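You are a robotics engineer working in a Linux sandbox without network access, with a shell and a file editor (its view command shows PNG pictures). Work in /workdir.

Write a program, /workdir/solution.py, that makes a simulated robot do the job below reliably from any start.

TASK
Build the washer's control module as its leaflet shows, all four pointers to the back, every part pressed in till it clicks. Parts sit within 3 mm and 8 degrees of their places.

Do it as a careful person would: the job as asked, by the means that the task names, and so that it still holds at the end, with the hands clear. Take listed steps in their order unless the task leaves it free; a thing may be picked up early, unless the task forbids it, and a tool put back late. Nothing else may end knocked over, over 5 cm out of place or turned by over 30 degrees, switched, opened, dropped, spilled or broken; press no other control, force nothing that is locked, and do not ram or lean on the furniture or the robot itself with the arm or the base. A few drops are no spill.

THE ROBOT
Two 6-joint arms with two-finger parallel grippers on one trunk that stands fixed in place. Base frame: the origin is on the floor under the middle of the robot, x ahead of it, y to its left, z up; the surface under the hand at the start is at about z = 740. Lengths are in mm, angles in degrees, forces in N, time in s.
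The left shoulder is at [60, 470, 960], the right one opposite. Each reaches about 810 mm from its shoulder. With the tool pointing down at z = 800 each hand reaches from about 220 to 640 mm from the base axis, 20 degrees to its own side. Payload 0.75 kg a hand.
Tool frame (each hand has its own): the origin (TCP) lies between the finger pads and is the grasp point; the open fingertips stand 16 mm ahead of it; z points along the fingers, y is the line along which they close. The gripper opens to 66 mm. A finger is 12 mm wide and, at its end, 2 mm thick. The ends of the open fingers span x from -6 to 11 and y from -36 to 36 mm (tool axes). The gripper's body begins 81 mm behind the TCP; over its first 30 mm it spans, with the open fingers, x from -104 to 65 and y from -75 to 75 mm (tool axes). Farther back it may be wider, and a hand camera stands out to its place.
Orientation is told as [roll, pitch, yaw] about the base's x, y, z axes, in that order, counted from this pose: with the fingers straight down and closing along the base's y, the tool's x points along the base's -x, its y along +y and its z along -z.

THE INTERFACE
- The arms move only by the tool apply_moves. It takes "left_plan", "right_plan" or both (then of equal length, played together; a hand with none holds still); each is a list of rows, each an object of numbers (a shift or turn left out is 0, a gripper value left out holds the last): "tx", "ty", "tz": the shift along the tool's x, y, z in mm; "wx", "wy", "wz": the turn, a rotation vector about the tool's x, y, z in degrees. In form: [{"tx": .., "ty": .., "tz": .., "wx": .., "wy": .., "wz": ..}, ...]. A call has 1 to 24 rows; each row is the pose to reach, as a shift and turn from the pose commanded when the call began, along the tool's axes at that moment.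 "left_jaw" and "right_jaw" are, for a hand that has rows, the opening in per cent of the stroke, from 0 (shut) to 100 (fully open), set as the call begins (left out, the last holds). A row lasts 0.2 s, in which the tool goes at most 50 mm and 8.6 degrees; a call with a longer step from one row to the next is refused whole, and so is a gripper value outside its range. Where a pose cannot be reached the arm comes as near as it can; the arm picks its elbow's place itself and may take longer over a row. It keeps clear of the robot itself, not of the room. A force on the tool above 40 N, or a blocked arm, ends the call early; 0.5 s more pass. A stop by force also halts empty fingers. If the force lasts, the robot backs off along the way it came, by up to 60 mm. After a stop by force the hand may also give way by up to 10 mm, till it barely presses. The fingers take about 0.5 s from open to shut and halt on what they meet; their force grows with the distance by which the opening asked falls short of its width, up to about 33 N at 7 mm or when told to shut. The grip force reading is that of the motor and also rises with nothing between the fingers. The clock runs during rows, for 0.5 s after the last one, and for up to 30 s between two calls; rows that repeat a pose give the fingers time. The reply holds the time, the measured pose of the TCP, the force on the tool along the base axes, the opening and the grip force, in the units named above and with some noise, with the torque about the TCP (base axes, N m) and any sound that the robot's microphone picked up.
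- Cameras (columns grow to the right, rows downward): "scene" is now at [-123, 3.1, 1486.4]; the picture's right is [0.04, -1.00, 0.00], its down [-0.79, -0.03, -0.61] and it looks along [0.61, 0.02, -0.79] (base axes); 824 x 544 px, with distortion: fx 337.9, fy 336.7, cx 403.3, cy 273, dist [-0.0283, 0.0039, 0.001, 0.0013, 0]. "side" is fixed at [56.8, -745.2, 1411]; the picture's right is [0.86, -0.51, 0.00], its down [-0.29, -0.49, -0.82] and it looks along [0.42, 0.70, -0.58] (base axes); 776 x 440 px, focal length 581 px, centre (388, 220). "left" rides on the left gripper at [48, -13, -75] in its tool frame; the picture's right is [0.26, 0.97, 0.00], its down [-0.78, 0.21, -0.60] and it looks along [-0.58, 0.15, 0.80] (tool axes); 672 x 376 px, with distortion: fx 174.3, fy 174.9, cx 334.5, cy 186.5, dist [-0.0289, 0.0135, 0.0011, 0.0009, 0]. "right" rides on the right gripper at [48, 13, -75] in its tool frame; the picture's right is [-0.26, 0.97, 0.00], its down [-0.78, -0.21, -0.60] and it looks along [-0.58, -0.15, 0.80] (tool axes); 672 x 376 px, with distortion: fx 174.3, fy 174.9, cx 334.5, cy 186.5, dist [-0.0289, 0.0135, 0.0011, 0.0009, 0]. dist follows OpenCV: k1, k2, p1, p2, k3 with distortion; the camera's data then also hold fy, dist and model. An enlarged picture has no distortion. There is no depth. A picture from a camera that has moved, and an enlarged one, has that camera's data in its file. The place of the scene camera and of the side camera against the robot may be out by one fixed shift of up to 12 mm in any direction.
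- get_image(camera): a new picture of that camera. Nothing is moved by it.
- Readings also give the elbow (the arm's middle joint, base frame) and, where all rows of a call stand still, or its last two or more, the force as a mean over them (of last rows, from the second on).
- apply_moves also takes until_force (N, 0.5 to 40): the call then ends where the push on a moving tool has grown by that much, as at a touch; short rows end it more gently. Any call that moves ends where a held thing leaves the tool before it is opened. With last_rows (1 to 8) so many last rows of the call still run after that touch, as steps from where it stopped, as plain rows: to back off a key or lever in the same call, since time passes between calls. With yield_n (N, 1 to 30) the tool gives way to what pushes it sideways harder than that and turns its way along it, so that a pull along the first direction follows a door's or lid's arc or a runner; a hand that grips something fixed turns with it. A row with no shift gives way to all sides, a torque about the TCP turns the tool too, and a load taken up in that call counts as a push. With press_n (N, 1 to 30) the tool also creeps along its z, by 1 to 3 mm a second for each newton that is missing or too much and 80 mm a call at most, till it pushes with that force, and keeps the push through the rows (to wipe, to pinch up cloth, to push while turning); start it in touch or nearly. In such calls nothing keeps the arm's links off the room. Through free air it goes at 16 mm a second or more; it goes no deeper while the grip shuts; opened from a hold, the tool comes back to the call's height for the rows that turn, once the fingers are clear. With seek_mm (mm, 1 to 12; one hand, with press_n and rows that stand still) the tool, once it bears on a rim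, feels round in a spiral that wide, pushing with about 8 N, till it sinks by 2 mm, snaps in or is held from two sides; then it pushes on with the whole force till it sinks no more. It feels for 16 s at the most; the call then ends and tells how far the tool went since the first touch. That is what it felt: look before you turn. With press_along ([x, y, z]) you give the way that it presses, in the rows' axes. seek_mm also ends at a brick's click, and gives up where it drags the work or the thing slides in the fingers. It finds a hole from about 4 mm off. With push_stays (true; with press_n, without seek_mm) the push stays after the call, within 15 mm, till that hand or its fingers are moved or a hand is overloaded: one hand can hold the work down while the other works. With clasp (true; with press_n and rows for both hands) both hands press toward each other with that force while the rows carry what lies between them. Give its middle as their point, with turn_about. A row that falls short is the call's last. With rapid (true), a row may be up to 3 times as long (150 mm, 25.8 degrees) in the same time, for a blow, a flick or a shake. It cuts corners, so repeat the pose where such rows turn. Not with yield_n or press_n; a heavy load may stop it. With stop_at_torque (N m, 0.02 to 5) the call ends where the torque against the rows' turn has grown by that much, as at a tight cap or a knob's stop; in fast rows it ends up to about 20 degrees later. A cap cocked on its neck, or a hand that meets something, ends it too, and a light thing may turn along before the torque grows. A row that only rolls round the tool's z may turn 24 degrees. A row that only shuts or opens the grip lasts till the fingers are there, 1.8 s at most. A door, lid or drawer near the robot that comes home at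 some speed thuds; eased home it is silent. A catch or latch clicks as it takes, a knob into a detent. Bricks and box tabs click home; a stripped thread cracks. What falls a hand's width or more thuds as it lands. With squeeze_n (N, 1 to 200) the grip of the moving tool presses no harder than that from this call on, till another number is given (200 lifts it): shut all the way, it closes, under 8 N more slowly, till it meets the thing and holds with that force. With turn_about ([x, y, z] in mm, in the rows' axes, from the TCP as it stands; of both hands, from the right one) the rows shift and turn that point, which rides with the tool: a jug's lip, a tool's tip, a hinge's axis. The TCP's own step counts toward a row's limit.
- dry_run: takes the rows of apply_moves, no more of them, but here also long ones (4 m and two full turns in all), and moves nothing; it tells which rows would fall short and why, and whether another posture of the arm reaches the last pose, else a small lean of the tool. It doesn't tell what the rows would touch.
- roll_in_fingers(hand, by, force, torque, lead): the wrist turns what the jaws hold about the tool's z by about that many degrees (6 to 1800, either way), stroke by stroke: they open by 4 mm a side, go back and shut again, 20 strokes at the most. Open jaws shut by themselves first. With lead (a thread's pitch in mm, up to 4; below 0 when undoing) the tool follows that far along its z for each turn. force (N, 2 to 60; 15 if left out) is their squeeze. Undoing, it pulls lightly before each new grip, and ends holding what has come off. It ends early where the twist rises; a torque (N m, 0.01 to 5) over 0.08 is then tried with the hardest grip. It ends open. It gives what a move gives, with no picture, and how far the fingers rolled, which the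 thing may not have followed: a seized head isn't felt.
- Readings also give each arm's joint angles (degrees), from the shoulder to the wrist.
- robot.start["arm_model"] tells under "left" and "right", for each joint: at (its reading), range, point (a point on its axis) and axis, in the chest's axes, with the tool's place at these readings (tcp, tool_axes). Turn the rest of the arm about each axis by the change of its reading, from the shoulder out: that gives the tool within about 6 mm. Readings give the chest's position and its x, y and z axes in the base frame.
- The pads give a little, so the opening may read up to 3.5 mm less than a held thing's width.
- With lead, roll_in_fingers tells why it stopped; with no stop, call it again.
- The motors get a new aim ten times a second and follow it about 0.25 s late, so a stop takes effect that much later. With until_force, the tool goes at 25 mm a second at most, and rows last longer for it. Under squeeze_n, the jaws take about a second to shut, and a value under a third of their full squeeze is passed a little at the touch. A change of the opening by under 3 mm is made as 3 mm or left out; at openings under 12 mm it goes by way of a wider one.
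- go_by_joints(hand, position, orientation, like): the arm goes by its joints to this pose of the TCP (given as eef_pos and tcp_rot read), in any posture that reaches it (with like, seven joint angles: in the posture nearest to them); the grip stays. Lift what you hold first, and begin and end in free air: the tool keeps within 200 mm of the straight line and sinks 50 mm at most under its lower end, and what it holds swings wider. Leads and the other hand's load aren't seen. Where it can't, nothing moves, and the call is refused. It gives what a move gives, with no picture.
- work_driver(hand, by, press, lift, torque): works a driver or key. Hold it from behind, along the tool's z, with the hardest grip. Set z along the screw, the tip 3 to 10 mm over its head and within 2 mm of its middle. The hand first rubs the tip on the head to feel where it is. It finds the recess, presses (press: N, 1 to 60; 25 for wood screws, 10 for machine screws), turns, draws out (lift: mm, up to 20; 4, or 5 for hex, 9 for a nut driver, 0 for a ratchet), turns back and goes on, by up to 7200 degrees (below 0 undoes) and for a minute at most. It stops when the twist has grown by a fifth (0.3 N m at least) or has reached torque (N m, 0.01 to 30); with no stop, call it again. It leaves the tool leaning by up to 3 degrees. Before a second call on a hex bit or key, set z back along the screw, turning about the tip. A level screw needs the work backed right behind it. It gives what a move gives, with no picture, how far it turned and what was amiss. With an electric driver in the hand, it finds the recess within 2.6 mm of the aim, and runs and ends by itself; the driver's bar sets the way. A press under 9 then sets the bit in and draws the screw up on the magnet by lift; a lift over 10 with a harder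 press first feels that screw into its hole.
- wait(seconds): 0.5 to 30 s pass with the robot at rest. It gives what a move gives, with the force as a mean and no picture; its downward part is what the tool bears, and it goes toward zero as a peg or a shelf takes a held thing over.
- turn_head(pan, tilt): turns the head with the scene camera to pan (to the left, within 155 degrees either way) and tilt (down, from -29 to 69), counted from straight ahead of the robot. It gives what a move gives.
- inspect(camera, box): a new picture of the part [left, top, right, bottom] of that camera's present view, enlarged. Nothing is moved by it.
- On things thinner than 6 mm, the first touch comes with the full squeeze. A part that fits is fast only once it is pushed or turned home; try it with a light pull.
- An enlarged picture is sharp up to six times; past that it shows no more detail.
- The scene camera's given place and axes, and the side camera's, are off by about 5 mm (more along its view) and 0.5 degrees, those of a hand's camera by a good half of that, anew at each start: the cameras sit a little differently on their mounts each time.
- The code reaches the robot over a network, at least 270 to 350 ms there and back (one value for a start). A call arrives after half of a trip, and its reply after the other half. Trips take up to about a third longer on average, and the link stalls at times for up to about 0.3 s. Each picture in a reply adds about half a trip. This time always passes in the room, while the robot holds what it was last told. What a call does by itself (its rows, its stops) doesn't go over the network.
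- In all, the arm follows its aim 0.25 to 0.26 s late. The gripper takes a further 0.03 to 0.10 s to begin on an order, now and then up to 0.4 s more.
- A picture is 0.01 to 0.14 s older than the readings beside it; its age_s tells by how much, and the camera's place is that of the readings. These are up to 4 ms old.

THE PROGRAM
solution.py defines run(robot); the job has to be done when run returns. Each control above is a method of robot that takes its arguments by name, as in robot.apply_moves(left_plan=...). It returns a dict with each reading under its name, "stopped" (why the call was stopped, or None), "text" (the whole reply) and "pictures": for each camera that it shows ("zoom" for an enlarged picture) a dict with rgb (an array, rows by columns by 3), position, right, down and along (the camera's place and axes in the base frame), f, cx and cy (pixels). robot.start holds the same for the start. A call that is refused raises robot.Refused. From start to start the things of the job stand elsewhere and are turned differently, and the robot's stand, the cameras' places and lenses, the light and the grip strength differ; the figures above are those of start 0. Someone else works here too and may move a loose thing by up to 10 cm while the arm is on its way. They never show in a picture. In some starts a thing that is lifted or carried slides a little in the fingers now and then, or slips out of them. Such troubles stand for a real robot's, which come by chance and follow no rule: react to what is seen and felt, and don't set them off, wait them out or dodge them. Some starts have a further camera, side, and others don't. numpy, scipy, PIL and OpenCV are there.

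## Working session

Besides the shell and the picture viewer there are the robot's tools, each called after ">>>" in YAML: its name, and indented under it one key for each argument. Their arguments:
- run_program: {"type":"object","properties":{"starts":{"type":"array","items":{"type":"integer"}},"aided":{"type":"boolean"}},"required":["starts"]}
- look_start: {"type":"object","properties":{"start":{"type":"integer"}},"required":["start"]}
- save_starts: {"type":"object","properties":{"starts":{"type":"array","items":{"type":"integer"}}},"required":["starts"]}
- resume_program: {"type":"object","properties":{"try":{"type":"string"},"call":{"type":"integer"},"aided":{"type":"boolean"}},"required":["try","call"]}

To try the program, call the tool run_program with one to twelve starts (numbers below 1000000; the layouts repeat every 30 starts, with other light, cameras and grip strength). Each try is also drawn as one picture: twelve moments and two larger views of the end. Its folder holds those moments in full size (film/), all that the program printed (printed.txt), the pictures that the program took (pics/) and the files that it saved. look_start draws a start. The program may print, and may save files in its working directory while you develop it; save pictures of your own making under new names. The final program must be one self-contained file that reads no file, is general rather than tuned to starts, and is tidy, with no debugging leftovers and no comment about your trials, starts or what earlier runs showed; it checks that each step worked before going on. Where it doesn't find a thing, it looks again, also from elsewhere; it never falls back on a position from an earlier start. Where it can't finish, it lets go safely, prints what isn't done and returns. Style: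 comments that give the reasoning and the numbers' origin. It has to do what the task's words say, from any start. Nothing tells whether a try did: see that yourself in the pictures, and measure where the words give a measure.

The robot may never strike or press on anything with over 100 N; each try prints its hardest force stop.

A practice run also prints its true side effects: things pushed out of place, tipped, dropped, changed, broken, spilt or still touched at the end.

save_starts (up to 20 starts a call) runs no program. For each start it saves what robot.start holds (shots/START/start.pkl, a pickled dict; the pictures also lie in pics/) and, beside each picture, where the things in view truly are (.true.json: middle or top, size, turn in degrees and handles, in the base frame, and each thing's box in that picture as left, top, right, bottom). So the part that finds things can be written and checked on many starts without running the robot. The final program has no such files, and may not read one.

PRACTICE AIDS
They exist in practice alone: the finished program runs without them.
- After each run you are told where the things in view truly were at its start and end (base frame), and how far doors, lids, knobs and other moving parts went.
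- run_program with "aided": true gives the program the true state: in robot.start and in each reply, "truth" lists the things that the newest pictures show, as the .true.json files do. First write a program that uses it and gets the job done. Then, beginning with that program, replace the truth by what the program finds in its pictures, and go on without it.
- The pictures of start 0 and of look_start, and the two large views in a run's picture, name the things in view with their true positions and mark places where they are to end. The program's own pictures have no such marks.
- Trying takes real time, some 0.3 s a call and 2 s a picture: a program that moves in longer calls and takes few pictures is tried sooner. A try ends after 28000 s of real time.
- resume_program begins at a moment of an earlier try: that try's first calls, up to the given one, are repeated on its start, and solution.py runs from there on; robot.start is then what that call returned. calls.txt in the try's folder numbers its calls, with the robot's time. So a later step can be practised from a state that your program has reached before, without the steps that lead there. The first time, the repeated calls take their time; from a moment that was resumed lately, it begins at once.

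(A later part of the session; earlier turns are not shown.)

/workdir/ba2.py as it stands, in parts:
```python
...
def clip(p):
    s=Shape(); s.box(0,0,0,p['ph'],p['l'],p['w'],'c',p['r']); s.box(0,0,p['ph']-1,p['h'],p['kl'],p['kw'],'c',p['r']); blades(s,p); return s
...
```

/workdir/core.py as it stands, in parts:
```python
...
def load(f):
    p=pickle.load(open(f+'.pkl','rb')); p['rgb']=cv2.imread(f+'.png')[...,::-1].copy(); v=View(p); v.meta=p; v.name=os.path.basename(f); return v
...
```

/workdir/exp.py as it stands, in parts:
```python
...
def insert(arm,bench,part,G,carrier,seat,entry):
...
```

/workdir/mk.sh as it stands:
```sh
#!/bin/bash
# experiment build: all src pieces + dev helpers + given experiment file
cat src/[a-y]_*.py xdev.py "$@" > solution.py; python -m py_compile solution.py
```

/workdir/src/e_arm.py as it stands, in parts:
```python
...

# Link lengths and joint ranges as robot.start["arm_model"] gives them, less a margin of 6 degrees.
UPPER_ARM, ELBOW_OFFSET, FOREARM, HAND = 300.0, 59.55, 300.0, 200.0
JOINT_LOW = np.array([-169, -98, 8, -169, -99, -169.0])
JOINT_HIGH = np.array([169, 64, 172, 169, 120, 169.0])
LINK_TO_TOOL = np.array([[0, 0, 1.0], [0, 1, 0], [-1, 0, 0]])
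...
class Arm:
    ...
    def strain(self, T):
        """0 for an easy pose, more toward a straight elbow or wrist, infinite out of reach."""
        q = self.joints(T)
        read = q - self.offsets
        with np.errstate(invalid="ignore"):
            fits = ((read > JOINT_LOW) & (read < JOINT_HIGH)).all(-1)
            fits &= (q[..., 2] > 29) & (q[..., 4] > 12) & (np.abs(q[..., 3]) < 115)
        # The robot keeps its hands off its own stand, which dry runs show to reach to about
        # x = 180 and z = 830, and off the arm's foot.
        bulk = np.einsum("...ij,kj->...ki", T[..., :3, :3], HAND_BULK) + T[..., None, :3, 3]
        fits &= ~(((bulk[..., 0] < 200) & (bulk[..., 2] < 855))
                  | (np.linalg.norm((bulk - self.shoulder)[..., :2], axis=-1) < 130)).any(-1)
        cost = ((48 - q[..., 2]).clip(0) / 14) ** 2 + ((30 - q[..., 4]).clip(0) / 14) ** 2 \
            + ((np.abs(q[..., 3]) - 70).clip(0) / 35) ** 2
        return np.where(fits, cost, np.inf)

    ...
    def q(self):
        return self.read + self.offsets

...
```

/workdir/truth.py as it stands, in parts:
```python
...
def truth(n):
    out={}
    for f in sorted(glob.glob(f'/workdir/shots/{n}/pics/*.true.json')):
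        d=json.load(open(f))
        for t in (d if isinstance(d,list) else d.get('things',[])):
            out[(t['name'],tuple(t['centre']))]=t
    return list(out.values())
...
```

```bash
cd /workdir; cat src/b_shape.py src/d_view.py; cat tmp/plansim.py; cat core.py
```

```text
# ---------------------------------------------------------------------------------------------
# Shapes: sets of convex solids, with the edges that show in a picture.
# ---------------------------------------------------------------------------------------------

class Shape:
    """Solids hide edges and keep the hand out; edges are what is fitted to pictures."""

    def __init__(self):
        self.solids = []  # (corners, planes, colour)
        self.rows = []    # per edge: both ends, both faces' normals, rounding, smooth, weight
        self._edges = None

    def line(self, a, b, first, second=None, radius=0.0, smooth=False, weight=1.0):
        second = first if second is None else second
        self.rows.append(np.r_[a, b, first, second, radius, smooth, weight])

    def outline(self, points, first=EZ, weight=1.0):
        """A closed line that is drawn on, or cut into, a face."""
        for a, b in zip(points, np.roll(points, -1, 0)):
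            self.line(a, b, first, weight=weight)

    def solid(self, corners, colour):
        planes = np.unique(np.round(ConvexHull(corners).equations, 4), axis=0)
        self.solids.append((np.asarray(corners, float), planes, colour))

    def box(self, x, y, low, high, length, width, colour, radius=0.0, weight=1.0):
        """A box around (x, y). A rounded one is an inner box with the radius laid around it."""
        middle = np.array([x, y, (low + high) / 2])
        half = np.array([length, width, high - low]) / 2
        signs = np.array(list(itertools.product((-1, 1), repeat=3)))
        self.solid(middle + signs * half, colour)
        axes = np.eye(3)
        for k in range(3 if weight else 0):
            along, one, other = axes[k], axes[k - 1], axes[k - 2]
            for a, b in itertools.product((-1, 1), repeat=2):
                centre = middle + (a * one + b * other) * (half - radius)
                reach = along * (half - radius)
                self.line(centre - reach, centre + reach, a * one, b * other, radius, False, weight)

    def cone(self, x, y, low, high, foot, top, colour, sides=20, rims=(1.0, 1.0), weight=1.0):
        """An upright cylinder or cone; rims are the weights of its lower and upper circle."""
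        angles = np.arange(sides) * 2 * np.pi / sides
        ring = np.c_[np.cos(angles), np.sin(angles), np.zeros(sides)]
        below, above = ring * foot + (x, y, low), ring * top + (x, y, high)
        self.solid(np.r_[below, above], colour)
        faces = unit(unit(ring + np.roll(ring, -1, 0)) * (high - low) + EZ * (foot - top))
        for k in range(sides):
            self.line(below[k - 1], below[k], faces[k - 1], -EZ, weight=weight * rims[0])
            self.line(above[k - 1], above[k], faces[k - 1], EZ, weight=weight * rims[1])
            self.line(below[k], above[k], faces[k - 1], faces[k], smooth=True, weight=weight)

    def add(self, other, T, weight=1.0):
        R = T[:3, :3]
        for corners, planes, colour in other.solids:
            normals = planes[:, :3] @ R.T
            self.solids.append((apply(T, corners),
                                np.c_[normals, planes[:, 3] - normals @ T[:3, 3]], colour))
        if weight and other.rows:
            e = other.edges
            self.rows += list(np.c_[apply(T, e[:, 0:3]), apply(T, e[:, 3:6]), e[:, 6:9] @ R.T,
                                    e[:, 9:12] @ R.T, e[:, 12:14], e[:, 14] * weight])
        return self

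    @property
    def edges(self):
        if self._edges is None or len(self._edges) != len(self.rows):
            self._edges = np.array(self.rows).reshape(-1, 15)
        return self._edges

    @property
    def corners(self):
        return np.vstack([solid[0] for solid in self.solids])

    def holds(self, points, margin):
        """Which points lie within a margin of a solid."""
        return np.any([(points @ planes[:, :3].T + planes[:, 3]).max(-1) < margin
                       for _, planes, _ in self.solids], axis=0)

    def hides(self, points, eye, margin=-0.12):
        """Which points a solid hides from the eye; a margin grows or shrinks the solids."""
        hidden = np.zeros(len(points), bool)
        rays = eye - points
        for _, planes, _ in self.solids:
            outside = points @ planes[:, :3].T + planes[:, 3] - margin
            rate = rays @ planes[:, :3].T
            cross = -outside / np.where(np.abs(rate) < 1e-9, 1e-9, rate)
            enter = np.where(rate < 0, cross, 0).max(1).clip(0)
            leave = np.where(rate >= 0, cross, 1).min(1).clip(None, 1)
            hidden |= enter < leave
        return hidden


def rectangle(x, y, z, length, width):
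    return np.array([(x + a * length / 2, y + b * width / 2, z)
                     for a, b in ((-1, -1), (1, -1), (1, 1), (-1, 1))])


def circle(x, y, z, radius, sides=12):
    angles = np.arange(sides) * 2 * np.pi / sides
    return np.c_[x + radius * np.cos(angles), y + radius * np.sin(angles), np.full(sides, z)]


# ---------------------------------------------------------------------------------------------
# Pictures, and fitting shapes to them by their edges.
# ---------------------------------------------------------------------------------------------

class View:
    """A picture without distortion. T is the camera's pose: x right, y down, z along."""

    def __init__(self, picture):
        self.rgb = np.ascontiguousarray(picture["rgb"])
        self.f, self.centre = float(picture["f"]), np.array([picture["cx"], picture["cy"]], float)
        axes = np.c_[picture["right"], picture["down"], picture["along"]]
        self.T = pose(Rotation.from_matrix(axes).as_matrix(), picture["position"])
        self.height, self.width = self.rgb.shape[:2]
        if picture.get("dist") is not None:
            K = np.array([[self.f, 0, self.centre[0]],
                          [0, picture.get("fy", self.f), self.centre[1]], [0, 0, 1]])
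            plain = K.copy()
            plain[1, 1] = self.f
            self.rgb = cv2.undistort(self.rgb, K, np.asarray(picture["dist"], float), None, plain)
        self.image = cv2.GaussianBlur(self.rgb.astype(np.float32), (0, 0), 0.8)
        self.covers = []               # what stands before this camera itself
        self.white = np.full(3, 200.0)  # how white looks to it

    def lens(self):
        return np.array([[self.f, 0, self.centre[0]], [0, self.f, self.centre[1]], [0, 0, 1]])

    def facing(self, point, size, grain):
        """What this camera would show if turned to a point: size mm, at grain mm to a pixel."""
        eye, count = self.T[:3, 3], int(size / grain)
        along = unit(point - eye)
        right = unit(np.cross(self.T[:3, 1], along))
        axes = np.c_[right, np.cross(along, right), along]
        f = np.linalg.norm(point - eye) / grain
        fine = int(np.clip(self.f / f, 1, 4))  # drawn finer first, so that no detail aliases
        middle = (count * fine - 1) / 2
        back = self.lens() @ self.T[:3, :3].T @ axes @ np.linalg.inv(
            [[f * fine, 0, middle], [0, f * fine, middle], [0, 0, 1]])
        rgb = cv2.warpPerspective(self.rgb, back, (count * fine,) * 2,
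                                  flags=cv2.INTER_LINEAR | cv2.WARP_INVERSE_MAP)
        return self.derived(cv2.resize(rgb, (count, count), interpolation=cv2.INTER_AREA), f,
                            np.full(2, (count - 1) / 2), axes)

    def scaled(self, scale):
        rgb = cv2.resize(self.rgb, None, fx=scale, fy=scale, interpolation=cv2.INTER_AREA)
        return self.derived(rgb, self.f * scale, (self.centre + 0.5) * scale - 0.5, self.T[:3, :3])

    def derived(self, rgb, f, centre, axes):
        view = View(dict(rgb=rgb, f=f, cx=centre[0], cy=centre[1], position=self.T[:3, 3],
                         right=axes[:, 0], down=axes[:, 1], along=axes[:, 2]))
        view.covers, view.white = self.covers, self.white
        return view

    def outline(self, corners):
        """The outline of a convex solid, cut off 10 mm before the camera, in 1/16 pixels."""
        seen = (corners - self.T[:3, 3]) @ self.T[:3, :3]
        near = seen[:, 2] < 10
        if near.all():
            return np.full((1, 1, 2), -99, np.int32)
        if near.any():
            a, way = seen[near][:, None], seen[~near] - seen[near][:, None]
            seen = np.r_[seen[~near], (a + way * (10 - a[..., 2:]) / way[..., 2:]).reshape(-1, 3)]
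        return cv2.convexHull((self.pixels(seen) * 16).round().astype(np.int32))

    def paint(self, image, corners, value):
        cv2.fillConvexPoly(image, self.outline(corners), value, shift=4)

    def cast(self, shape, T, depth, labels, label):
        """Draws a shape into a picture of depths, and label(colour) where it is the nearest."""
        into = inverse(T) @ self.T
        for corners, planes, colour in shape.solids:
            u, v, width, height = cv2.boundingRect(self.outline(apply(T, corners)) // 16)
            us = np.arange(max(u, 0), min(u + width + 1, self.width))
            vs = np.arange(max(v, 0), min(v + height + 1, self.height))
            if not (len(us) and len(vs)):
                continue
            across, down = (us - self.centre[0]) / self.f, (vs[:, None] - self.centre[1]) / self.f
            enter, leave = np.float32(0), np.float32(1e5)
            for (nx, ny, nz), outside in zip(planes[:, :3] @ into[:3, :3],
                                             planes[:, :3] @ into[:3, 3] + planes[:, 3]):
                rate = np.float32(nx * across + nz + 1e-7) + np.float32(ny * down)
                cross = np.float32(-outside) / np.where(rate == 0, np.float32(1e-9), rate)
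                enter = np.maximum(enter, np.where(rate < 0, cross, 0))
                leave = np.minimum(leave, np.where(rate < 0, 1e5, cross))
            window = np.s_[vs[0]:vs[-1] + 1, us[0]:us[-1] + 1]
            front = (enter < leave) & (enter < depth[window])
            depth[window][front], labels[window][front] = enter[front], label(colour)

    def pixels(self, points):
        """Where points, given in the camera's axes, lie in the picture."""
        return points[..., :2] / np.maximum(points[..., 2:], 1.0) * self.f + self.centre

    def project(self, points):
        return self.pixels(apply(inverse(self.T), points))

    def inside(self, uv, border=0):
        return ((uv[..., 0] >= border) & (uv[..., 0] < self.width - 1 - border)
                & (uv[..., 1] >= border) & (uv[..., 1] < self.height - 1 - border))

    def rays(self, uv):
        flat = (np.asarray(uv, float) - self.centre) / self.f
        return unit(np.concatenate([flat, np.ones_like(flat[..., :1])], -1)) @ self.T[:3, :3].T

    def on_level(self, uv, z):
        rays = self.rays(uv)
        return self.T[:3, 3] + rays * ((z - self.T[2, 3]) / rays[..., 2:])

    def colours(self, uv):
        uv = uv.astype(np.float32).reshape(len(uv), -1, 2)
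        return cv2.remap(self.image, uv[..., 0], uv[..., 1], cv2.INTER_LINEAR,
                         borderMode=cv2.BORDER_REPLICATE)


def edge_points(edges, index, along, eye):
    """Points on edges, moved out over the rounding: to the outline, or to the crease's middle."""
    e = edges[index]
    points = e[:, 0:3] + along[:, None] * (e[:, 3:6] - e[:, 0:3])
    way = unit(e[:, 3:6] - e[:, 0:3])
    sight = eye - points
    middle = unit(e[:, 6:9] + e[:, 9:12])
    across = unit(np.cross(way, sight))
    across *= np.where((across * middle).sum(1) < 0, -1, 1)[:, None]
    outline = ((e[:, 6:9] * sight).sum(1) > 0) != ((e[:, 9:12] * sight).sum(1) > 0)
    return points + e[:, 12:13] * np.where(outline[:, None], across, middle), way, outline


class Samples:
    """Points along those edges of a shape at pose T that a view shows.

    Covers are (shape, pose, margin) of other things that may stand in the way."""

    def __init__(self, view, shape, T, covers=(), spacing=5.0, limit=900):
        edges = shape.edges
        to_camera = inverse(view.T) @ T
        self.eye = eye = inverse(to_camera)[:3, 3]
        sight = unit(eye - (edges[:, 0:3] + edges[:, 3:6]) / 2)
        first, second = (edges[:, 6:9] * sight).sum(1), (edges[:, 9:12] * sight).sum(1)
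        shown = np.where(edges[:, 13] > 0, (first > 0) != (second > 0), (first > 0) | (second > 0))
        ends = apply(to_camera, edges[:, :6].reshape(-1, 2, 3))
        shown &= (edges[:, 14] > 0) & (ends[..., 2].max(1) > 20)
        ends[..., 2] = ends[..., 2].clip(20)
        length = np.linalg.norm(np.diff(view.pixels(ends), axis=1)[:, 0], axis=1)
        count = np.where(shown, np.round(length / spacing + 0.2), 0).clip(0, 300).astype(int)
        index = np.repeat(np.arange(len(edges)), count)
        along = (np.arange(len(index)) - np.repeat(np.cumsum(count) - count, count) + 0.5)
        along = along / count[index]
        points, way, outline = edge_points(edges, index, along, eye)
        seen = apply(to_camera, points)
        keep = np.flatnonzero(view.inside(view.pixels(seen), 4) & (seen[:, 2] > 20))
        keep = keep[::1 + len(keep) // (2 * limit)]
        keep = keep[~shape.hides(points[keep] + 0.3 * unit(eye - points[keep])
                                 + edges[index[keep], 12:13] * unit(eye - points[keep]) * 2, eye)]
        for other, where, margin in covers:
            into = inverse(where) @ T
            keep = keep[~other.hides(apply(into, points[keep]), apply(into, eye), margin)]
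        self.index, self.along, self.outline = index[keep], along[keep], outline[keep]
        self.points, self.way, self.weight = points[keep], way[keep], edges[self.index, 14]

    def place(self, view, T, points=None):
        """The samples' pixels and the unit normals of their edges there."""
        to_camera = inverse(view.T) @ T
        points = self.points if points is None else points
        uv = view.pixels(apply(to_camera, points))
        tangent = unit(view.pixels(apply(to_camera, points + 0.1 * self.way)) - uv)
        return uv, np.c_[-tangent[:, 1], tangent[:, 0]]

    def slopes(self, view, T, normals):
        """How the samples move along their normals per mm and per degree of the shape's motion."""
        to_camera = inverse(view.T) @ T
        p = apply(to_camera, self.points)
        push = np.c_[normals, -(normals * p[:, :2]).sum(1) / p[:, 2]] * (view.f / p[:, 2:])
        push = push @ to_camera[:3, :3]
        return np.c_[push, np.cross(self.points, push) * np.pi / 180]


class Profiles:
    """The colour steps that cross each sample's normal within a reach in pixels."""

    def __init__(self, view, uv, normals, reach):
        steps = np.arange(-reach - 2, reach + 3, dtype=float)
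        line = uv[:, None] + steps[:, None] * normals[:, None]
        aside = np.c_[normals[:, 1], -normals[:, 0]][:, None]
        colour = sum(view.colours(line + k * aside) for k in (-2, 0, 2)) / 3
        step = np.linalg.norm(colour[:, 2:] - colour[:, :-2], axis=2) / 2
        before, here, after = step[:, :-2], step[:, 1:-1], step[:, 2:]
        peak = (here > before) & (here >= after) & view.inside(line[:, 2:-2], 1)
        bend = np.minimum(before - 2 * here + after, -1e-6)
        self.offset = steps[2:-2] + np.clip((before - after) / (2 * bend), -0.5, 0.5)
        # A step counts against the light where it lies, so that dark things have edges too.
        contrast = here / (1.5 + 0.02 * colour[:, 2:-2].mean(2))
        self.strength = np.where(peak, contrast ** 2 / (1 + contrast ** 2), 0) \
            * (1 + 0.15 * np.log1p(contrast))

    def nearest(self, moved, width):
        """For each sample, the offset and the worth of the best step near where it now lies."""
        worth = self.strength * np.exp(-0.5 * ((self.offset - moved[:, None]) / width) ** 2)
        best = worth.argmax(1)
        rows = np.arange(len(best))
        return self.offset[rows, best], worth[rows, best]


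def draw(view, shape, T, covers=(), image=None, colour=(0, 255, 255)):  # DEV
    image = view.rgb[..., ::-1].copy() if image is None else image  # DEV
    s = Samples(view, shape, T, covers, 4.0, 4000)  # DEV
    for u, v in s.place(view, T)[0]:  # DEV
        cv2.circle(image, (int(round(u * 8)), int(round(v * 8))), 5, colour, -1, cv2.LINE_AA, 3)  # DEV
    return image  # DEV


def direction_maps(view, blur):
    """Eight maps of how strongly the picture has an edge of each direction at each place."""
    dx = cv2.Sobel(view.image, cv2.CV_32F, 1, 0) / 8
    dy = cv2.Sobel(view.image, cv2.CV_32F, 0, 1) / 8
    xx, yy, xy = (dx * dx).sum(2), (dy * dy).sum(2), (dx * dy).sum(2)
    contrast = (xx + yy) / (2.0 + 0.03 * view.image.mean(2)) ** 2
    strength = contrast / (1 + contrast)
    angle = 0.5 * np.arctan2(2 * xy, xx - yy)
    spread = np.ones((2 * int(blur) + 1,) * 2, np.uint8)
    maps = [strength * np.cos(angle - k * np.pi / 8) ** 8 for k in range(8)]
    maps = np.array([cv2.GaussianBlur(cv2.dilate(m.astype(np.float32), spread), (0, 0), blur)
                     for m in maps])
    return maps - 0.7 * maps.mean(0)  # clutter has edges of all directions, and earns little


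def slide(view, shape, guesses, reach, covers=(), stride=3):
    """Slides the edges of each guessed pose over the picture. Returns (score, pose), best first."""
    maps = direction_maps(view, stride * 0.7)
    reach = int(reach // stride * stride)
    maps = np.pad(maps, ((0, 0), (reach, reach), (reach, reach)))
    found = []
    for T in guesses:
        samples = Samples(view, shape, T, [*covers, *view.covers], 7.0, 250)
        if len(samples.points) < 12:
            continue
        uv, normals = samples.place(view, T)
        kinds = np.round(np.arctan2(normals[:, 1], normals[:, 0]) / (np.pi / 8)).astype(int) % 8
        total = sum(w * maps[k, v:v + 2 * reach + 1:stride, u:u + 2 * reach + 1:stride]
                    for (u, v), k, w in zip(np.round(uv).astype(int), kinds, samples.weight))
        row, column = np.unravel_index(total.argmax(), total.shape)
        before, after = view.rays([uv.mean(0), uv.mean(0) + np.array([column, row]) * stride - reach])
        swing = rot(np.degrees(np.cross(before, after)))  # a slide is a turn about the camera
        eye = view.T[:3, 3]
        found.append((total.max() / samples.weight.sum(), pose(swing, eye - swing @ eye) @ T))
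    return sorted(found, key=lambda item: -item[0])


def fit(views, shape, T, spread, covers=(), widths=(8, 5, 3, 2, 1.5), prior=None):
    """Moves a shape until its edges lie on the pictures' edges.

    spread is the doubt in the prior pose (T, if none is given): six standard deviations along and
    about the shape's own axes, or their covariance. Returns the pose, the share of the edges that
    the pictures bear out, and the covariance that is left."""
    prior = T if prior is None else prior
    spread = np.asarray(spread, float)
    trust = np.diag(spread ** -2.0) if spread.ndim == 1 else np.linalg.inv(spread)
    share, normal = 0.0, trust
    for width in widths:
        parts = []
        for view in views:
            samples = Samples(view, shape, T, [*covers, *view.covers])
            if len(samples.points) >= 5:
                uv, normals = samples.place(view, T)
                parts.append((samples.slopes(view, T, normals), samples.weight,
                              Profiles(view, uv, normals, int(3 * width) + 1)))
        if not parts:
            return T, 0.0, np.linalg.inv(trust)
        slopes = np.vstack([part[0] for part in parts])
        weight = np.concatenate([part[1] for part in parts])
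        off, step = motion_of(inverse(prior) @ T), np.zeros(6)
        for _ in range(5):
            matches = [profiles.nearest(rows @ step, width) for rows, _, profiles in parts]
            offset, worth = (np.concatenate(column) for column in zip(*matches))
            miss = offset - slopes @ step
            # Neighbouring samples err together: about five count as one measurement.
            w = weight * worth / (1 + (miss / (0.6 * width)) ** 2) / (5 * (0.5 * width) ** 2)
            normal = trust + slopes.T @ (slopes * w[:, None])
            step = np.linalg.solve(normal, slopes.T @ (w * offset) - trust @ off)
        T = T @ nudge(step)
        share = (weight * worth.clip(0, 1)).sum() / weight.sum()
    return T, share, np.linalg.inv(normal)


import sys,time; sys.path.insert(0,'/workdir')
import core; from core import *; from truth import *
exec(open('/workdir/xdev.py').read(),vars(core)); from core import *
core.DEV['shots']=False
def true_pose(kind,c,yaw,tilt,tray,rng):
    # yaw of a lying part is not enough to tell the pin side: take both at random
    mid=shift(0,0,-(kind.height-kind.pins)/2)
    if kind.round: R=spin(yaw+90)
    elif tilt<12: R=spin(yaw+90)
    else: R=spin(yaw+90+180*rng.integers(2))@pose(about(1,float(tilt)))
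    T=tray@shift(c)@R@mid
    return T
class Fake:
    def __init__(s,n): s.start=pickle.load(open('/workdir/shots/%d/start.pkl'%n,'rb')); s.Refused=KeyError; s.n=0; s.clock=0; s.latest=[]
class FakeHands(Hands):
    moves=0
    def park(s,*a): pass
    def pick(s,part,move,room): s.hold=Hold(move.arm,part,move.grasp,move.width); s.moves+=1; s.log.append(part.kind.name[:1]+part.kind.name.split()[-1][:3]+'XYZ'[np.abs(move.grasp[:3,1]).argmax()].lower()); s.cost=move.cost; return True
    def lift(s): pass
    def set_down(s,t,room): s.hold.part.own=t.T; s.hold=None; s.log[-1]+='>m'
    def put_in(s,t,room):
        p=s.hold.part; s.hold=None
        if t.holder is s.bench.stand: p.own=t.T; s.log[-1]+='>n'
        else: p.holder,p.own,p.clicked=t.holder,shift(0,0,SEAT_GAP*(p.kind.name in KINDS))@t.seat,True; s.log[-1]+=':%.0f'%s.cost
    def drop(s,room): raise RuntimeError('drop')
def make(n):
    rng=np.random.default_rng(n); job=Job(Fake(n)); core.DEV['job']=job
    T=truth(n); mb=[t for t in T if t['name'].startswith('main')][0]['centre']; tray=shift(mb[0]-36,mb[1]-230,751.)
    b=job.bench=Bench(tray); job.hands=FakeHands(job.arms,b); job.hands.log=[]
    for name,c,yaw,tilt in rel(n):
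        k=KINDS[NM.get(name,name)]; P=true_pose(k,c,yaw,tilt,tray,rng)
        if k.name=='clip' and tilt<105 or tilt>80 and tilt<100 and not k.round and abs((c[2]+(11 if c[2]<3.5 else 0))-k.handles[0][1][1]/2)<0.8: P=P@shift(k.middle)@spin(90)@shift(-k.middle)
        b.parts.append(Part(k,P))
    for name in('yellow key','blue key'):
        while 1:
            p=apply(tray,(rng.uniform(-200,-20),rng.uniform(-330,330),0))
            if b.clearance(p,b.relief())>22: break
        b.parts.append(Part(KINDS[name],KINDS[name].resting(0,rng.uniform(0,360),p[0],p[1],751)))
    return job
if __name__=='__main__':
  import io,contextlib
  for n in map(int,[a for a in sys.argv[1:] if a!='-v']):
    job=make(n); b=job.bench; t0=time.time(); out=io.StringIO(); fails=[]
    with contextlib.redirect_stdout(sys.stdout if '-v' in sys.argv else out):
        job.berth=job.choose_berth(); h=b.carriers['housing']
        if not job.clear(footprint(h.T,job.berth,margin=15)): fails.append('clear')
        if distance(h.T,job.berth)[0]>8 and Route(job,h,[Target(job.berth)]).best() is None: fails.append('drag')
        h.own=job.berth; job.sweep=lambda n:None; job.hands.log.append('|')
        for step in PLACES:
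            for _ in range(2):
                for place in job.undone(step): job.fill(*place)
            fails+=[p[0] for p in job.undone(step)]
    print(n,'tray',b.tray[:2,3],'berth',job.berth[:2,3],'moves',job.hands.moves,'%.0fs'%(time.time()-t0),'FAILS',fails,'\n   ',' '.join(job.hands.log),flush=True)
import glob,os,pickle
_here=os.path.dirname(os.path.abspath(__file__))
for _f in sorted(glob.glob(_here+'/src/[a-y]_*.py')):
    exec(compile(open(_f).read(),_f,'exec'))
np.set_printoptions(precision=2,suppress=True,linewidth=160)
from mont import montage
def load(f):
    p=pickle.load(open(f+'.pkl','rb')); p['rgb']=cv2.imread(f+'.png')[...,::-1].copy(); v=View(p); v.meta=p; v.name=os.path.basename(f); return v
def loadv(f):
    f=f[:-3] if f.endswith('.vw') else f
    v=View.__new__(View); vars(v).update(pickle.load(open(f+'.vw','rb'))); v.rgb=cv2.imread(f+'.png')[...,::-1].copy()
    v.image=cv2.GaussianBlur(v.rgb.astype(np.float32),(0,0),0.8); v.name=os.path.basename(f)
    v.white=getattr(v,'white',np.full(3,200.))
    v.covers=[(fingers_shape(v.opening),v.tool,1.5)] if hasattr(v,'opening') else []
    return v
```

```bash
cd /workdir; python -c "
import pickle
s=pickle.load(open('shots/0/start.pkl','rb'))
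print(s['arm_model']['left'])
print(s['text'][:3000] if 'text' in s else s.keys())
"; cat tmp/diag.py
```

```text
{'at': [40.49, 7.79, 0.0, 92.05, -0.01, 80.85, 40.43], 'range': [[-175.0, 175.0], [-104.0, 70.0], [0.0, 0.0], [2.0, 178.0], [-175.0, 175.0], [-105.0, 126.0], [-175.0, 175.0]], 'point': [[60.0, 470.0, -48.0], [60.0, 470.0, 0.0], [60.0, 470.0, 0.0], [135.8, 405.3, 289.2], [285.7, 277.3, 255.0], [360.6, 213.4, 237.9], [359.6, 214.2, 133.2]], 'axis': [[0.0, 0.0, -1.0], [0.6493, 0.7605, 0.0], [0.0, 0.0, 0.0], [0.6493, 0.7605, 0.0], [-0.7493, 0.6398, 0.1708], [0.6493, 0.7605, 0.0001], [0.0091, -0.0079, 0.9999]], 'slides': [False, False, False, False, False, False, False], 'tcp': [358.9, 214.9, 38.2], 'tool_axes': [[-1.0, 0.0003, 0.0083], [0.0004, 1.0, 0.0079], [-0.0083, 0.0079, -0.9999]]}
clock: 0.0
left_eef_pos: [358.9, 215.2, 998.2]
left_tcp_rot: [0.5, 0.5, 0.0]
left_contact_force: [0.6, -0.7, 0.0]
left_moment: [-0.03, -0.02, 0.02]
left_opening: 66.1
left_grasp_force: 0.0
left_joint angles: [40.5, 7.8, 0.0, 92.0, 0.0, 80.9, 40.4]
left_elbow: [136.0, 405.2, 1249.0]
right_eef_pos: [334.2, -115.8, 1040.9]
right_tcp_rot: [-0.5, 0.5, 0.2]
right_contact_force: [0.9, 0.1, 0.4]
right_moment: [-0.03, -0.04, 0.0]
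right_opening: 66.1
right_grasp_force: 0.1
right_joint angles: [52.2, 18.3, 0.0, 69.0, 0.1, 93.5, 52.0]
right_elbow: [152.0, -351.0, 1226.1]
chest position: [-0.0, 0.0, 960.1]
chest axes: [[1.0, 0.0004, 0.0], [-0.0004, 1.0, 0.0], [0.0, 0.0, 1.0]]
head pan, tilt: [2.1, 52.5]
from plansim import *
import io,contextlib
def info(job,part,goals,res=None):
    b=job.bench; r=Route(job,part,goals,res); g=r.grasps
    st=g.prices(job.arms,part.T,r.room); tools=part.T@g.poses
    ik=np.array([np.isfinite(a.strain(tools))&(tools[:,2,2]<-.5) for a in job.arms]).any(0)
    cr=np.isfinite(g.crowding(part.T,r.room)); fl=np.isfinite(g.crowding(part.T,Room(Relief(apply(part.T,part.kind.probes)[:,2].min()))))
    m=r.best(); ax=np.abs(g.poses[:,:3,1]).argmax(1)
    near=sorted([(round(np.linalg.norm(p.middle-part.middle)),p.kind.name) for p in b.parts if p is not part])[0]
    print('  ',part.kind.name,apply(inverse(b.tray),part.middle).round(0),'z-axis',part.T[:3,2].round(1),'ik',ik.sum(),'floor',fl.sum(),'room',cr.sum(),'ik&floor',(ik&fl).sum(),'start',[int((np.isfinite(st).any(0)&(ax==k)).sum()) for k in range(3)],'ends',np.isfinite(r.ends).sum(),'best',m and round(m.cost,1),near)
for n in map(int,sys.argv[1:]):
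    job=make(n); b=job.bench
    with contextlib.redirect_stdout(io.StringIO()): job.berth=job.choose_berth()
    print(n); h=b.carriers['housing']
    for p in b.loose():
        pl=[q for q in itertools.chain(*STEPS) if q[0]==p.kind.name][0]
        r=Route(job,p,job.planned_goals(*pl))
        if not np.isfinite(r.grasps.prices(job.arms,p.T,r.room)).any() or r.best() is None: info(job,p,job.planned_goals(*pl))
```

```bash
cd /workdir; cat truth.py; python - <<'E'
import sys; sys.path.insert(0,'/workdir')
from truth import *
import numpy as np
for n in range(20):
    T=truth(n); out=[]
    for t in T:
        c=np.array(t['centre']); d=min(np.hypot(c[0]-60,c[1]-470),np.hypot(c[0]-60,c[1]+470))
        if d>670: out.append('%s %s d=%.0f tilt %d'%(t['name'],c.round(),d,t['tilt']))
    print(n,out)
E
```

```text
import json,glob,numpy as np
def truth(n):
    out={}
    for f in sorted(glob.glob(f'/workdir/shots/{n}/pics/*.true.json')):
        d=json.load(open(f))
        for t in (d if isinstance(d,list) else d.get('things',[])):
            out[(t['name'],tuple(t['centre']))]=t
    return list(out.values())
def rel(n):
    T=truth(n%30); mb=[t for t in T if t['name'].startswith('main')][0]['centre']; o=np.array([mb[0]-36,mb[1]-230,751.])
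    return [(t['name'],np.array(t['centre'])-o,t['yaw'],t['tilt']) for t in T if 'board' not in t['name']]
0 []
1 ['knob circuit board [ 656. -160.  772.] d=672 tilt 0']
2 []
3 []
4 []
5 ['knob circuit board [ 656. -110.  772.] d=696 tilt 0']
6 ['nylon clip [ 660. -128.  747.] d=691 tilt 94']
7 ['display module [685. 166. 754.] d=695 tilt 90']
8 []
9 []
10 ['display module [654.  88. 754.] d=706 tilt 90']
11 []
12 ['display module [686. 206. 750.] d=679 tilt 90']
13 ['nylon clip [640. -82. 751.] d=698 tilt 117']
14 ['black relay [633. 117. 753.] d=673 tilt 74', 'option knob [616. -95. 760.] d=671 tilt 0']
15 []
16 ['plug-in fuse [613.  59. 756.] d=689 tilt 90']
17 []
18 ['blue relay [637. 113. 750.] d=679 tilt 90']
19 ['black relay [648. 102. 754.] d=694 tilt 180']
```

```bash
cd /workdir; python - <<'E'
import re
p='src/e_arm.py'; s=open(p).read()
s=s.replace('''# Link lengths and joint ranges as robot.start["arm_model"] gives them, less a margin of 6 degrees.
''','''# Link lengths and joint ranges as robot.start["arm_model"] gives them. The ranges keep a margin of
# 6 degrees, but for the shoulder's forward end, which is needed for the farthest parts.
''').replace("JOINT_HIGH = np.array([169, 64, 172","JOINT_HIGH = np.array([169, 69, 172")
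s=s.replace('''            + ((np.abs(q[..., 3]) - 70).clip(0) / 35) ** 2
''','''            + ((np.abs(q[..., 3]) - 70).clip(0) / 35) ** 2 + ((read[..., 1] - 62).clip(0) / 5) ** 2
''')
open(p,'w').write(s)
E
./mk.sh; (python tmp/plansim.py 0 1 2 3 4 5 6 7 8 9 > tmp/ps_a.txt 2>&1 & python tmp/plansim.py 10 11 12 13 14 15 16 17 18 19 > tmp/ps_b.txt 2>&1; wait); cat tmp/ps_a.txt tmp/ps_b.txt
```

```text
0 tray [520. -30.] berth [445.   0.] moves 25 38s FAILS [] 
    cclix>m brely>m brely>m kknoy>m | mboay:1 kboax:1 cclix:6 cclix:5 brely:3 brely:4 brely:4 brely:4 jjumy:3 ffusy>n ffusx:1 gkeyy>m gkeyy:3 ykeyy:5 bkeyy>m bkeyy:5 ddisx:1 kknoy:0 kknox:1 kknox:1 ddiax:1
1 tray [620.  70.] berth [485. 100.] moves 32 38s FAILS [] 
    cclix>m brely>m jjumy>m kknoy>m kknoy>m ddisy>m bkeyy>m | mboay:0 kboay:5 cclix:7 cclix>m cclix:4 brely:3 brely>m brely:3 brely:5 brely>m brely:4 jjumy:3 ffusy>m ffusy>n ffusx:3 gkeyy>m gkeyy:3 ykeyy:5 bkeyy:5 ddisy:5 kknoy:0 kknox:1 kknox:1 ddiax>m ddiax:1
2 tray [520.  70.] berth [445.  40.] moves 24 26s FAILS [] 
    cclix>m jjumy>m ffusy>m gkeyy>m | mboay:0 kboax:2 cclix:4 cclix:4 brely:3 brely:4 brely:5 brely:5 jjumy:3 ffusy>n ffusx:1 gkeyy:3 ykeyy:5 bkeyy:5 ddisy>m ddisy:1 kknoy:0 kknox:1 kknox:2 ddiax:1
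3 tray [520. 170.] berth [490. 155.] moves 24 31s FAILS ['fuse'] 
    ddisy>m | mboay:0 kboax:5 cclix:5 cclix>m cclix:4 brely:3 brely>m brely:3 brely:5 brely:5 jjumy>m jjumy:3 gkeyy>m gkeyy:3 ykeyy>m ykeyy:5 bkeyy>m bkeyy:5 ddisy:1 kknoy:0 kknox:1 kknox:1 ddiax:0
4 tray [520. -30.] berth [430.   0.] moves 25 21s FAILS [] 
    brely>m brely>m ddiay>m | mboay:0 kboax:1 cclix:4 cclix:5 brely:3 brely>m brely:3 brely:5 brely:5 jjumy:4 ffusz>m ffusy>n ffusx:1 gkeyy>m gkeyy:3 ykeyy:5 bkeyy:5 ddisx:1 kknoy:0 kknox:1 kknox:1 ddiax:0
5 tray [620. 120.] berth [485. 105.] moves 30 37s FAILS [] 
    cclix>m brely>m jjumy>m kknoy>m kknoy>m ykeyy>m | mboay:0 kboay:5 cclix>n cclix:3 cclix:3 brely:4 brely>m brely:4 brely:5 brely:6 jjumy>m jjumy:3 ffusy>n ffusx:3 gkeyy>m gkeyy:3 ykeyy:5 bkeyy>m bkeyy:5 ddisy:1 kknoy:0 kknox:1 kknox:1 ddiax:1
6 tray [520.  70.] berth [475. 100.] moves 24 27s FAILS [] 
    brely>m ddisx>m | mboay:0 kboax:3 cclix:4 cclix>m cclix:3 brely:4 brely:4 brely:5 brely:5 jjumy:5 ffusy>n ffusx:2 gkeyz>m gkeyy:4 ykeyy:5 bkeyy:5 ddisx:2 kknoy:0 kknox:1 kknox:1 ddiay>m ddiax:0
7 tray [570. -30.] berth [435. -30.] moves 28 29s FAILS ['display'] 
    brely>m kknoy>m kknoy>m gkeyy>m | mboay:1 kboay:1 cclix>m cclix:4 cclix>m cclix:3 brely:3 brely>m brely:4 brely:5 brely>m brely:5 jjumy:3 ffusz>m ffusy>n ffusx:1 gkeyy:3 ykeyy:5 bkeyy>m bkeyy:5 kknoy:0 kknox:1 kknox:1 ddiay:0
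8 tray [520.  70.] berth [475. 100.] moves 24 29s FAILS [] 
    ffusy>m | mboay:0 kboax:3 cclix>m cclix:4 cclix:4 brely:4 brely:7 brely:5 brelz>m brely:5 jjumy:3 ffusy>n ffusx:2 gkeyy>m gkeyy:3 ykeyy:8 bkeyy:5 ddisx:1 kknoy:1 kknox:4 kknoy>m kknox:1 ddiax:1
9 tray [520.  20.] berth [430.   5.] moves 25 29s FAILS [] 
    brely>m kknoy>m kknoy>m | mboay:0 kboax:1 cclix:6 cclix:5 brely:4 brely>m brely:3 brely:5 brely>m brely:5 jjumy:3 ffusy>n ffusx:1 gkeyy:4 ykeyy:5 bkeyy>m bkeyy:5 ddisy:1 kknoy:0 kknox:1 kknox:1 ddiax:1
10 tray [520. -80.] berth [445. -50.] moves 25 40s FAILS ['display'] 
    cclix>m brely>m ffusy>m | mboay:3 kboay:1 cclix:4 cclix:5 brely:4 brely>m brely:3 brely:4 brely>m brely:5 jjumz>m jjumy:3 ffusy>n ffusx:1 gkeyy:3 ykeyy>m ykeyy:5 bkeyy:5 kknoy:0 kknox:1 kknox:1 ddiay:0
11 tray [520.  20.] berth [430.   5.] moves 25 27s FAILS [] 
    brely>m bkeyy>m | mboay:0 kboax:1 cclix>m cclix:4 cclix>m cclix:3 brely:4 brely>m brely:4 brely:4 brely:5 jjumz>m jjumy:3 ffusz>m ffusx:4 gkeyy:3 ykeyy:6 bkeyy:5 ddisy:1 kknoy:0 kknox:1 kknoy:1 ddiax:1
12 tray [570.  70.] berth [435. 100.] moves 27 33s FAILS [] 
    brely>m ffusy>m ykeyy>m | mboay:0 kboax:2 cclix:4 cclix>m cclix:4 brely:4 brely:5 brely:7 brely>m brely:4 jjumy:3 ffusy>n ffusx:3 gkeyz>m gkeyy:3 ykeyy:5 bkeyy>m bkeyy:5 ddisy>m ddisy:4 kknoy:0 kknox:2 kknoy:2 ddiax:2
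13 tray [520.  70.] berth [460. 100.] moves 25 34s FAILS ['clip'] 
    cclix>m brely>m gkeyy>m | mboay:0 kboax:3 cclix>m cclix:4 brely:4 brely:6 brely:5 brely:5 jjumy>m jjumy:3 ffusy>n ffusx:1 gkeyy:3 ykeyy:5 bkeyy>m bkeyy:5 ddisy>m ddisy:1 kknoy:0 kknox:2 kknox:2 ddiax:3
14 tray [520.  70.] berth [460. 100.] moves 24 20s FAILS [] 
    bkeyy>m | mboay:0 kboax:3 cclix>m cclix:4 cclix>m cclix:3 brely:4 brely:4 brely:4 brely:6 jjumz>m jjumx:2 ffusz>m ffusy>n ffusx:1 gkeyy:6 ykeyy:5 bkeyy:5 ddisy:1 kknoy:1 kknox:3 kknoy:3 ddiax:0
15 tray [520.  70.] berth [460. 100.] moves 25 21s FAILS [] 
    cclix>m brely>m brely>m | mboay:0 kboax:3 cclix:5 cclix>m cclix:3 brely:4 brely>m brely:3 brely:5 brely:5 jjumy:3 ffusy>m ffusy>n ffusx:1 gkeyy:3 ykeyy:5 bkeyy:5 ddisy:1 kknoy:1 kknox:2 kknox:1 ddiax:3
16 tray [520. -30.] berth [430.   0.] moves 25 30s FAILS [] 
    brely>m ffusz>m kknoy>m kknoy>m | mboay:0 kboax:1 cclix:6 cclix:5 brely:4 brely:4 brely:6 brely>m brely:5 jjumy:4 ffusy>n ffusx:1 gkeyy>m gkeyy:3 ykeyy:5 bkeyy:5 ddisx:1 kknoy:0 kknox:1 kknox:1 ddiax:1
17 tray [520.  70.] berth [475. 100.] moves 25 29s FAILS [] 
    brely>m jjumy>m ykeyy>m | mboay:0 kboax:3 cclix>m cclix:4 cclix>m cclix:4 brely:5 brely:5 brely:5 brely:4 jjumy:5 ffusy>m ffusy>n ffusx:2 gkeyy:4 ykeyy:5 bkeyy:5 ddisx:1 kknoy:0 kknox:1 kknoy:4 ddiax:1
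18 tray [520.  70.] berth [460. 100.] moves 26 34s FAILS ['display'] 
    jjumy>m kknox>m gkeyy>m ykeyy>m | mboay:0 kboax:3 cclix:5 cclix:4 brely:4 brelz>m brelx:2 brely:6 brelz>m brely:5 jjumy:3 ffusy>m ffusy>n ffusx:1 gkeyy:3 ykeyy:5 bkeyy>m bkeyy:5 kknoy:0 kknox:4 kknoy:2 ddiay:0
19 tray [520.  70.] berth [460. 100.] moves 23 26s FAILS ['black relay'] 
    ffusy>m kknox>m ykeyy>m | mboay:0 kboax:3 cclix>m cclix:5 cclix:4 brely:4 brelz>m brelx:2 brely:6 jjumy:3 ffusy:4 gkeyy:4 ykeyy:5 bkeyy>m bkeyy:5 ddisy:1 kknoy:1 kknox:2 kknoy:1 ddiax:2
```

>>> run_program:
  starts: [9]
  aided: true

```text
start 9: the program ran to its end; ended at 4904 s after 2489 calls; force stops 0; side effects: none; picture: runs/027_start9/film.png
truly, at the start (base frame, mm): nylon clip middle [307.0, -197.0, 758.0], turned -178.0 degrees; nylon clip middle [348.0, -165.0, 758.0], turned -24.0 degrees; main circuit board middle [556.0, 250.0, 773.0], turned -90.0 degrees; knob circuit board middle [556.0, -210.0, 772.0], turned -90.0 degrees; black relay middle [383.0, 302.0, 759.0], turned 62.0 degrees; blue relay middle [352.0, 264.0, 759.0], turned 75.0 degrees; blue relay middle [338.0, 297.0, 759.0], turned 107.0 degrees; black relay middle [408.0, 91.0, 759.0], turned -81.0 degrees; jumper plug middle [359.0, 207.0, 757.0], turned -13.0 degrees; plug-in fuse middle [321.0, -48.0, 756.0], turned 27.0 degrees; cycle dial middle [451.0, -133.0, 760.0], turned 5.0 degrees; option knob middle [405.0, 39.0, 760.0], turned -70.0 degrees; option knob middle [415.0, -78.0, 760.0], turned -60.0 degrees; option knob middle [450.0, -289.0, 760.0], turned -107.0 degrees; display module middle [423.0, 305.0, 761.0], turned 95.0 degrees; green key middle [340.0, -291.0, 757.0], turned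 -13.0 degrees
truly, at the end (base frame, mm): nylon clip middle [400.0, 55.0, 770.0], turned 91.0 degrees; nylon clip middle [402.0, -69.0, 772.0], turned -89.0 degrees; main circuit board middle [438.0, -7.0, 776.0], turned -89.0 degrees; knob circuit board middle [364.0, -8.0, 775.0], turned -89.0 degrees; black relay middle [443.0, 52.0, 781.0], turned 89.0 degrees; blue relay middle [445.0, -36.0, 784.0], turned 90.0 degrees; blue relay middle [443.0, 24.0, 782.0], turned 92.0 degrees; black relay middle [499.0, -54.0, 761.0], turned -15.0 degrees; jumper plug middle [423.0, 71.0, 778.0], turned 91.0 degrees; plug-in fuse middle [453.0, -84.0, 781.0], turned 92.0 degrees; cycle dial middle [365.0, 48.0, 780.0], turned -88.0 degrees; option knob middle [378.0, -51.0, 782.0], turned -89.0 degrees; option knob middle [377.0, -23.0, 782.0], turned -90.0 degrees; option knob middle [378.0, -79.0, 782.0], turned -89.0 degrees; display module middle [366.0, 8.0, 779.0], turned 91.0 degrees; green key middle [350.0, -24.0, 777.0], turned 91.0 degrees
calls 2489 troubles 9 cpu 260 undone ['black relay']
```

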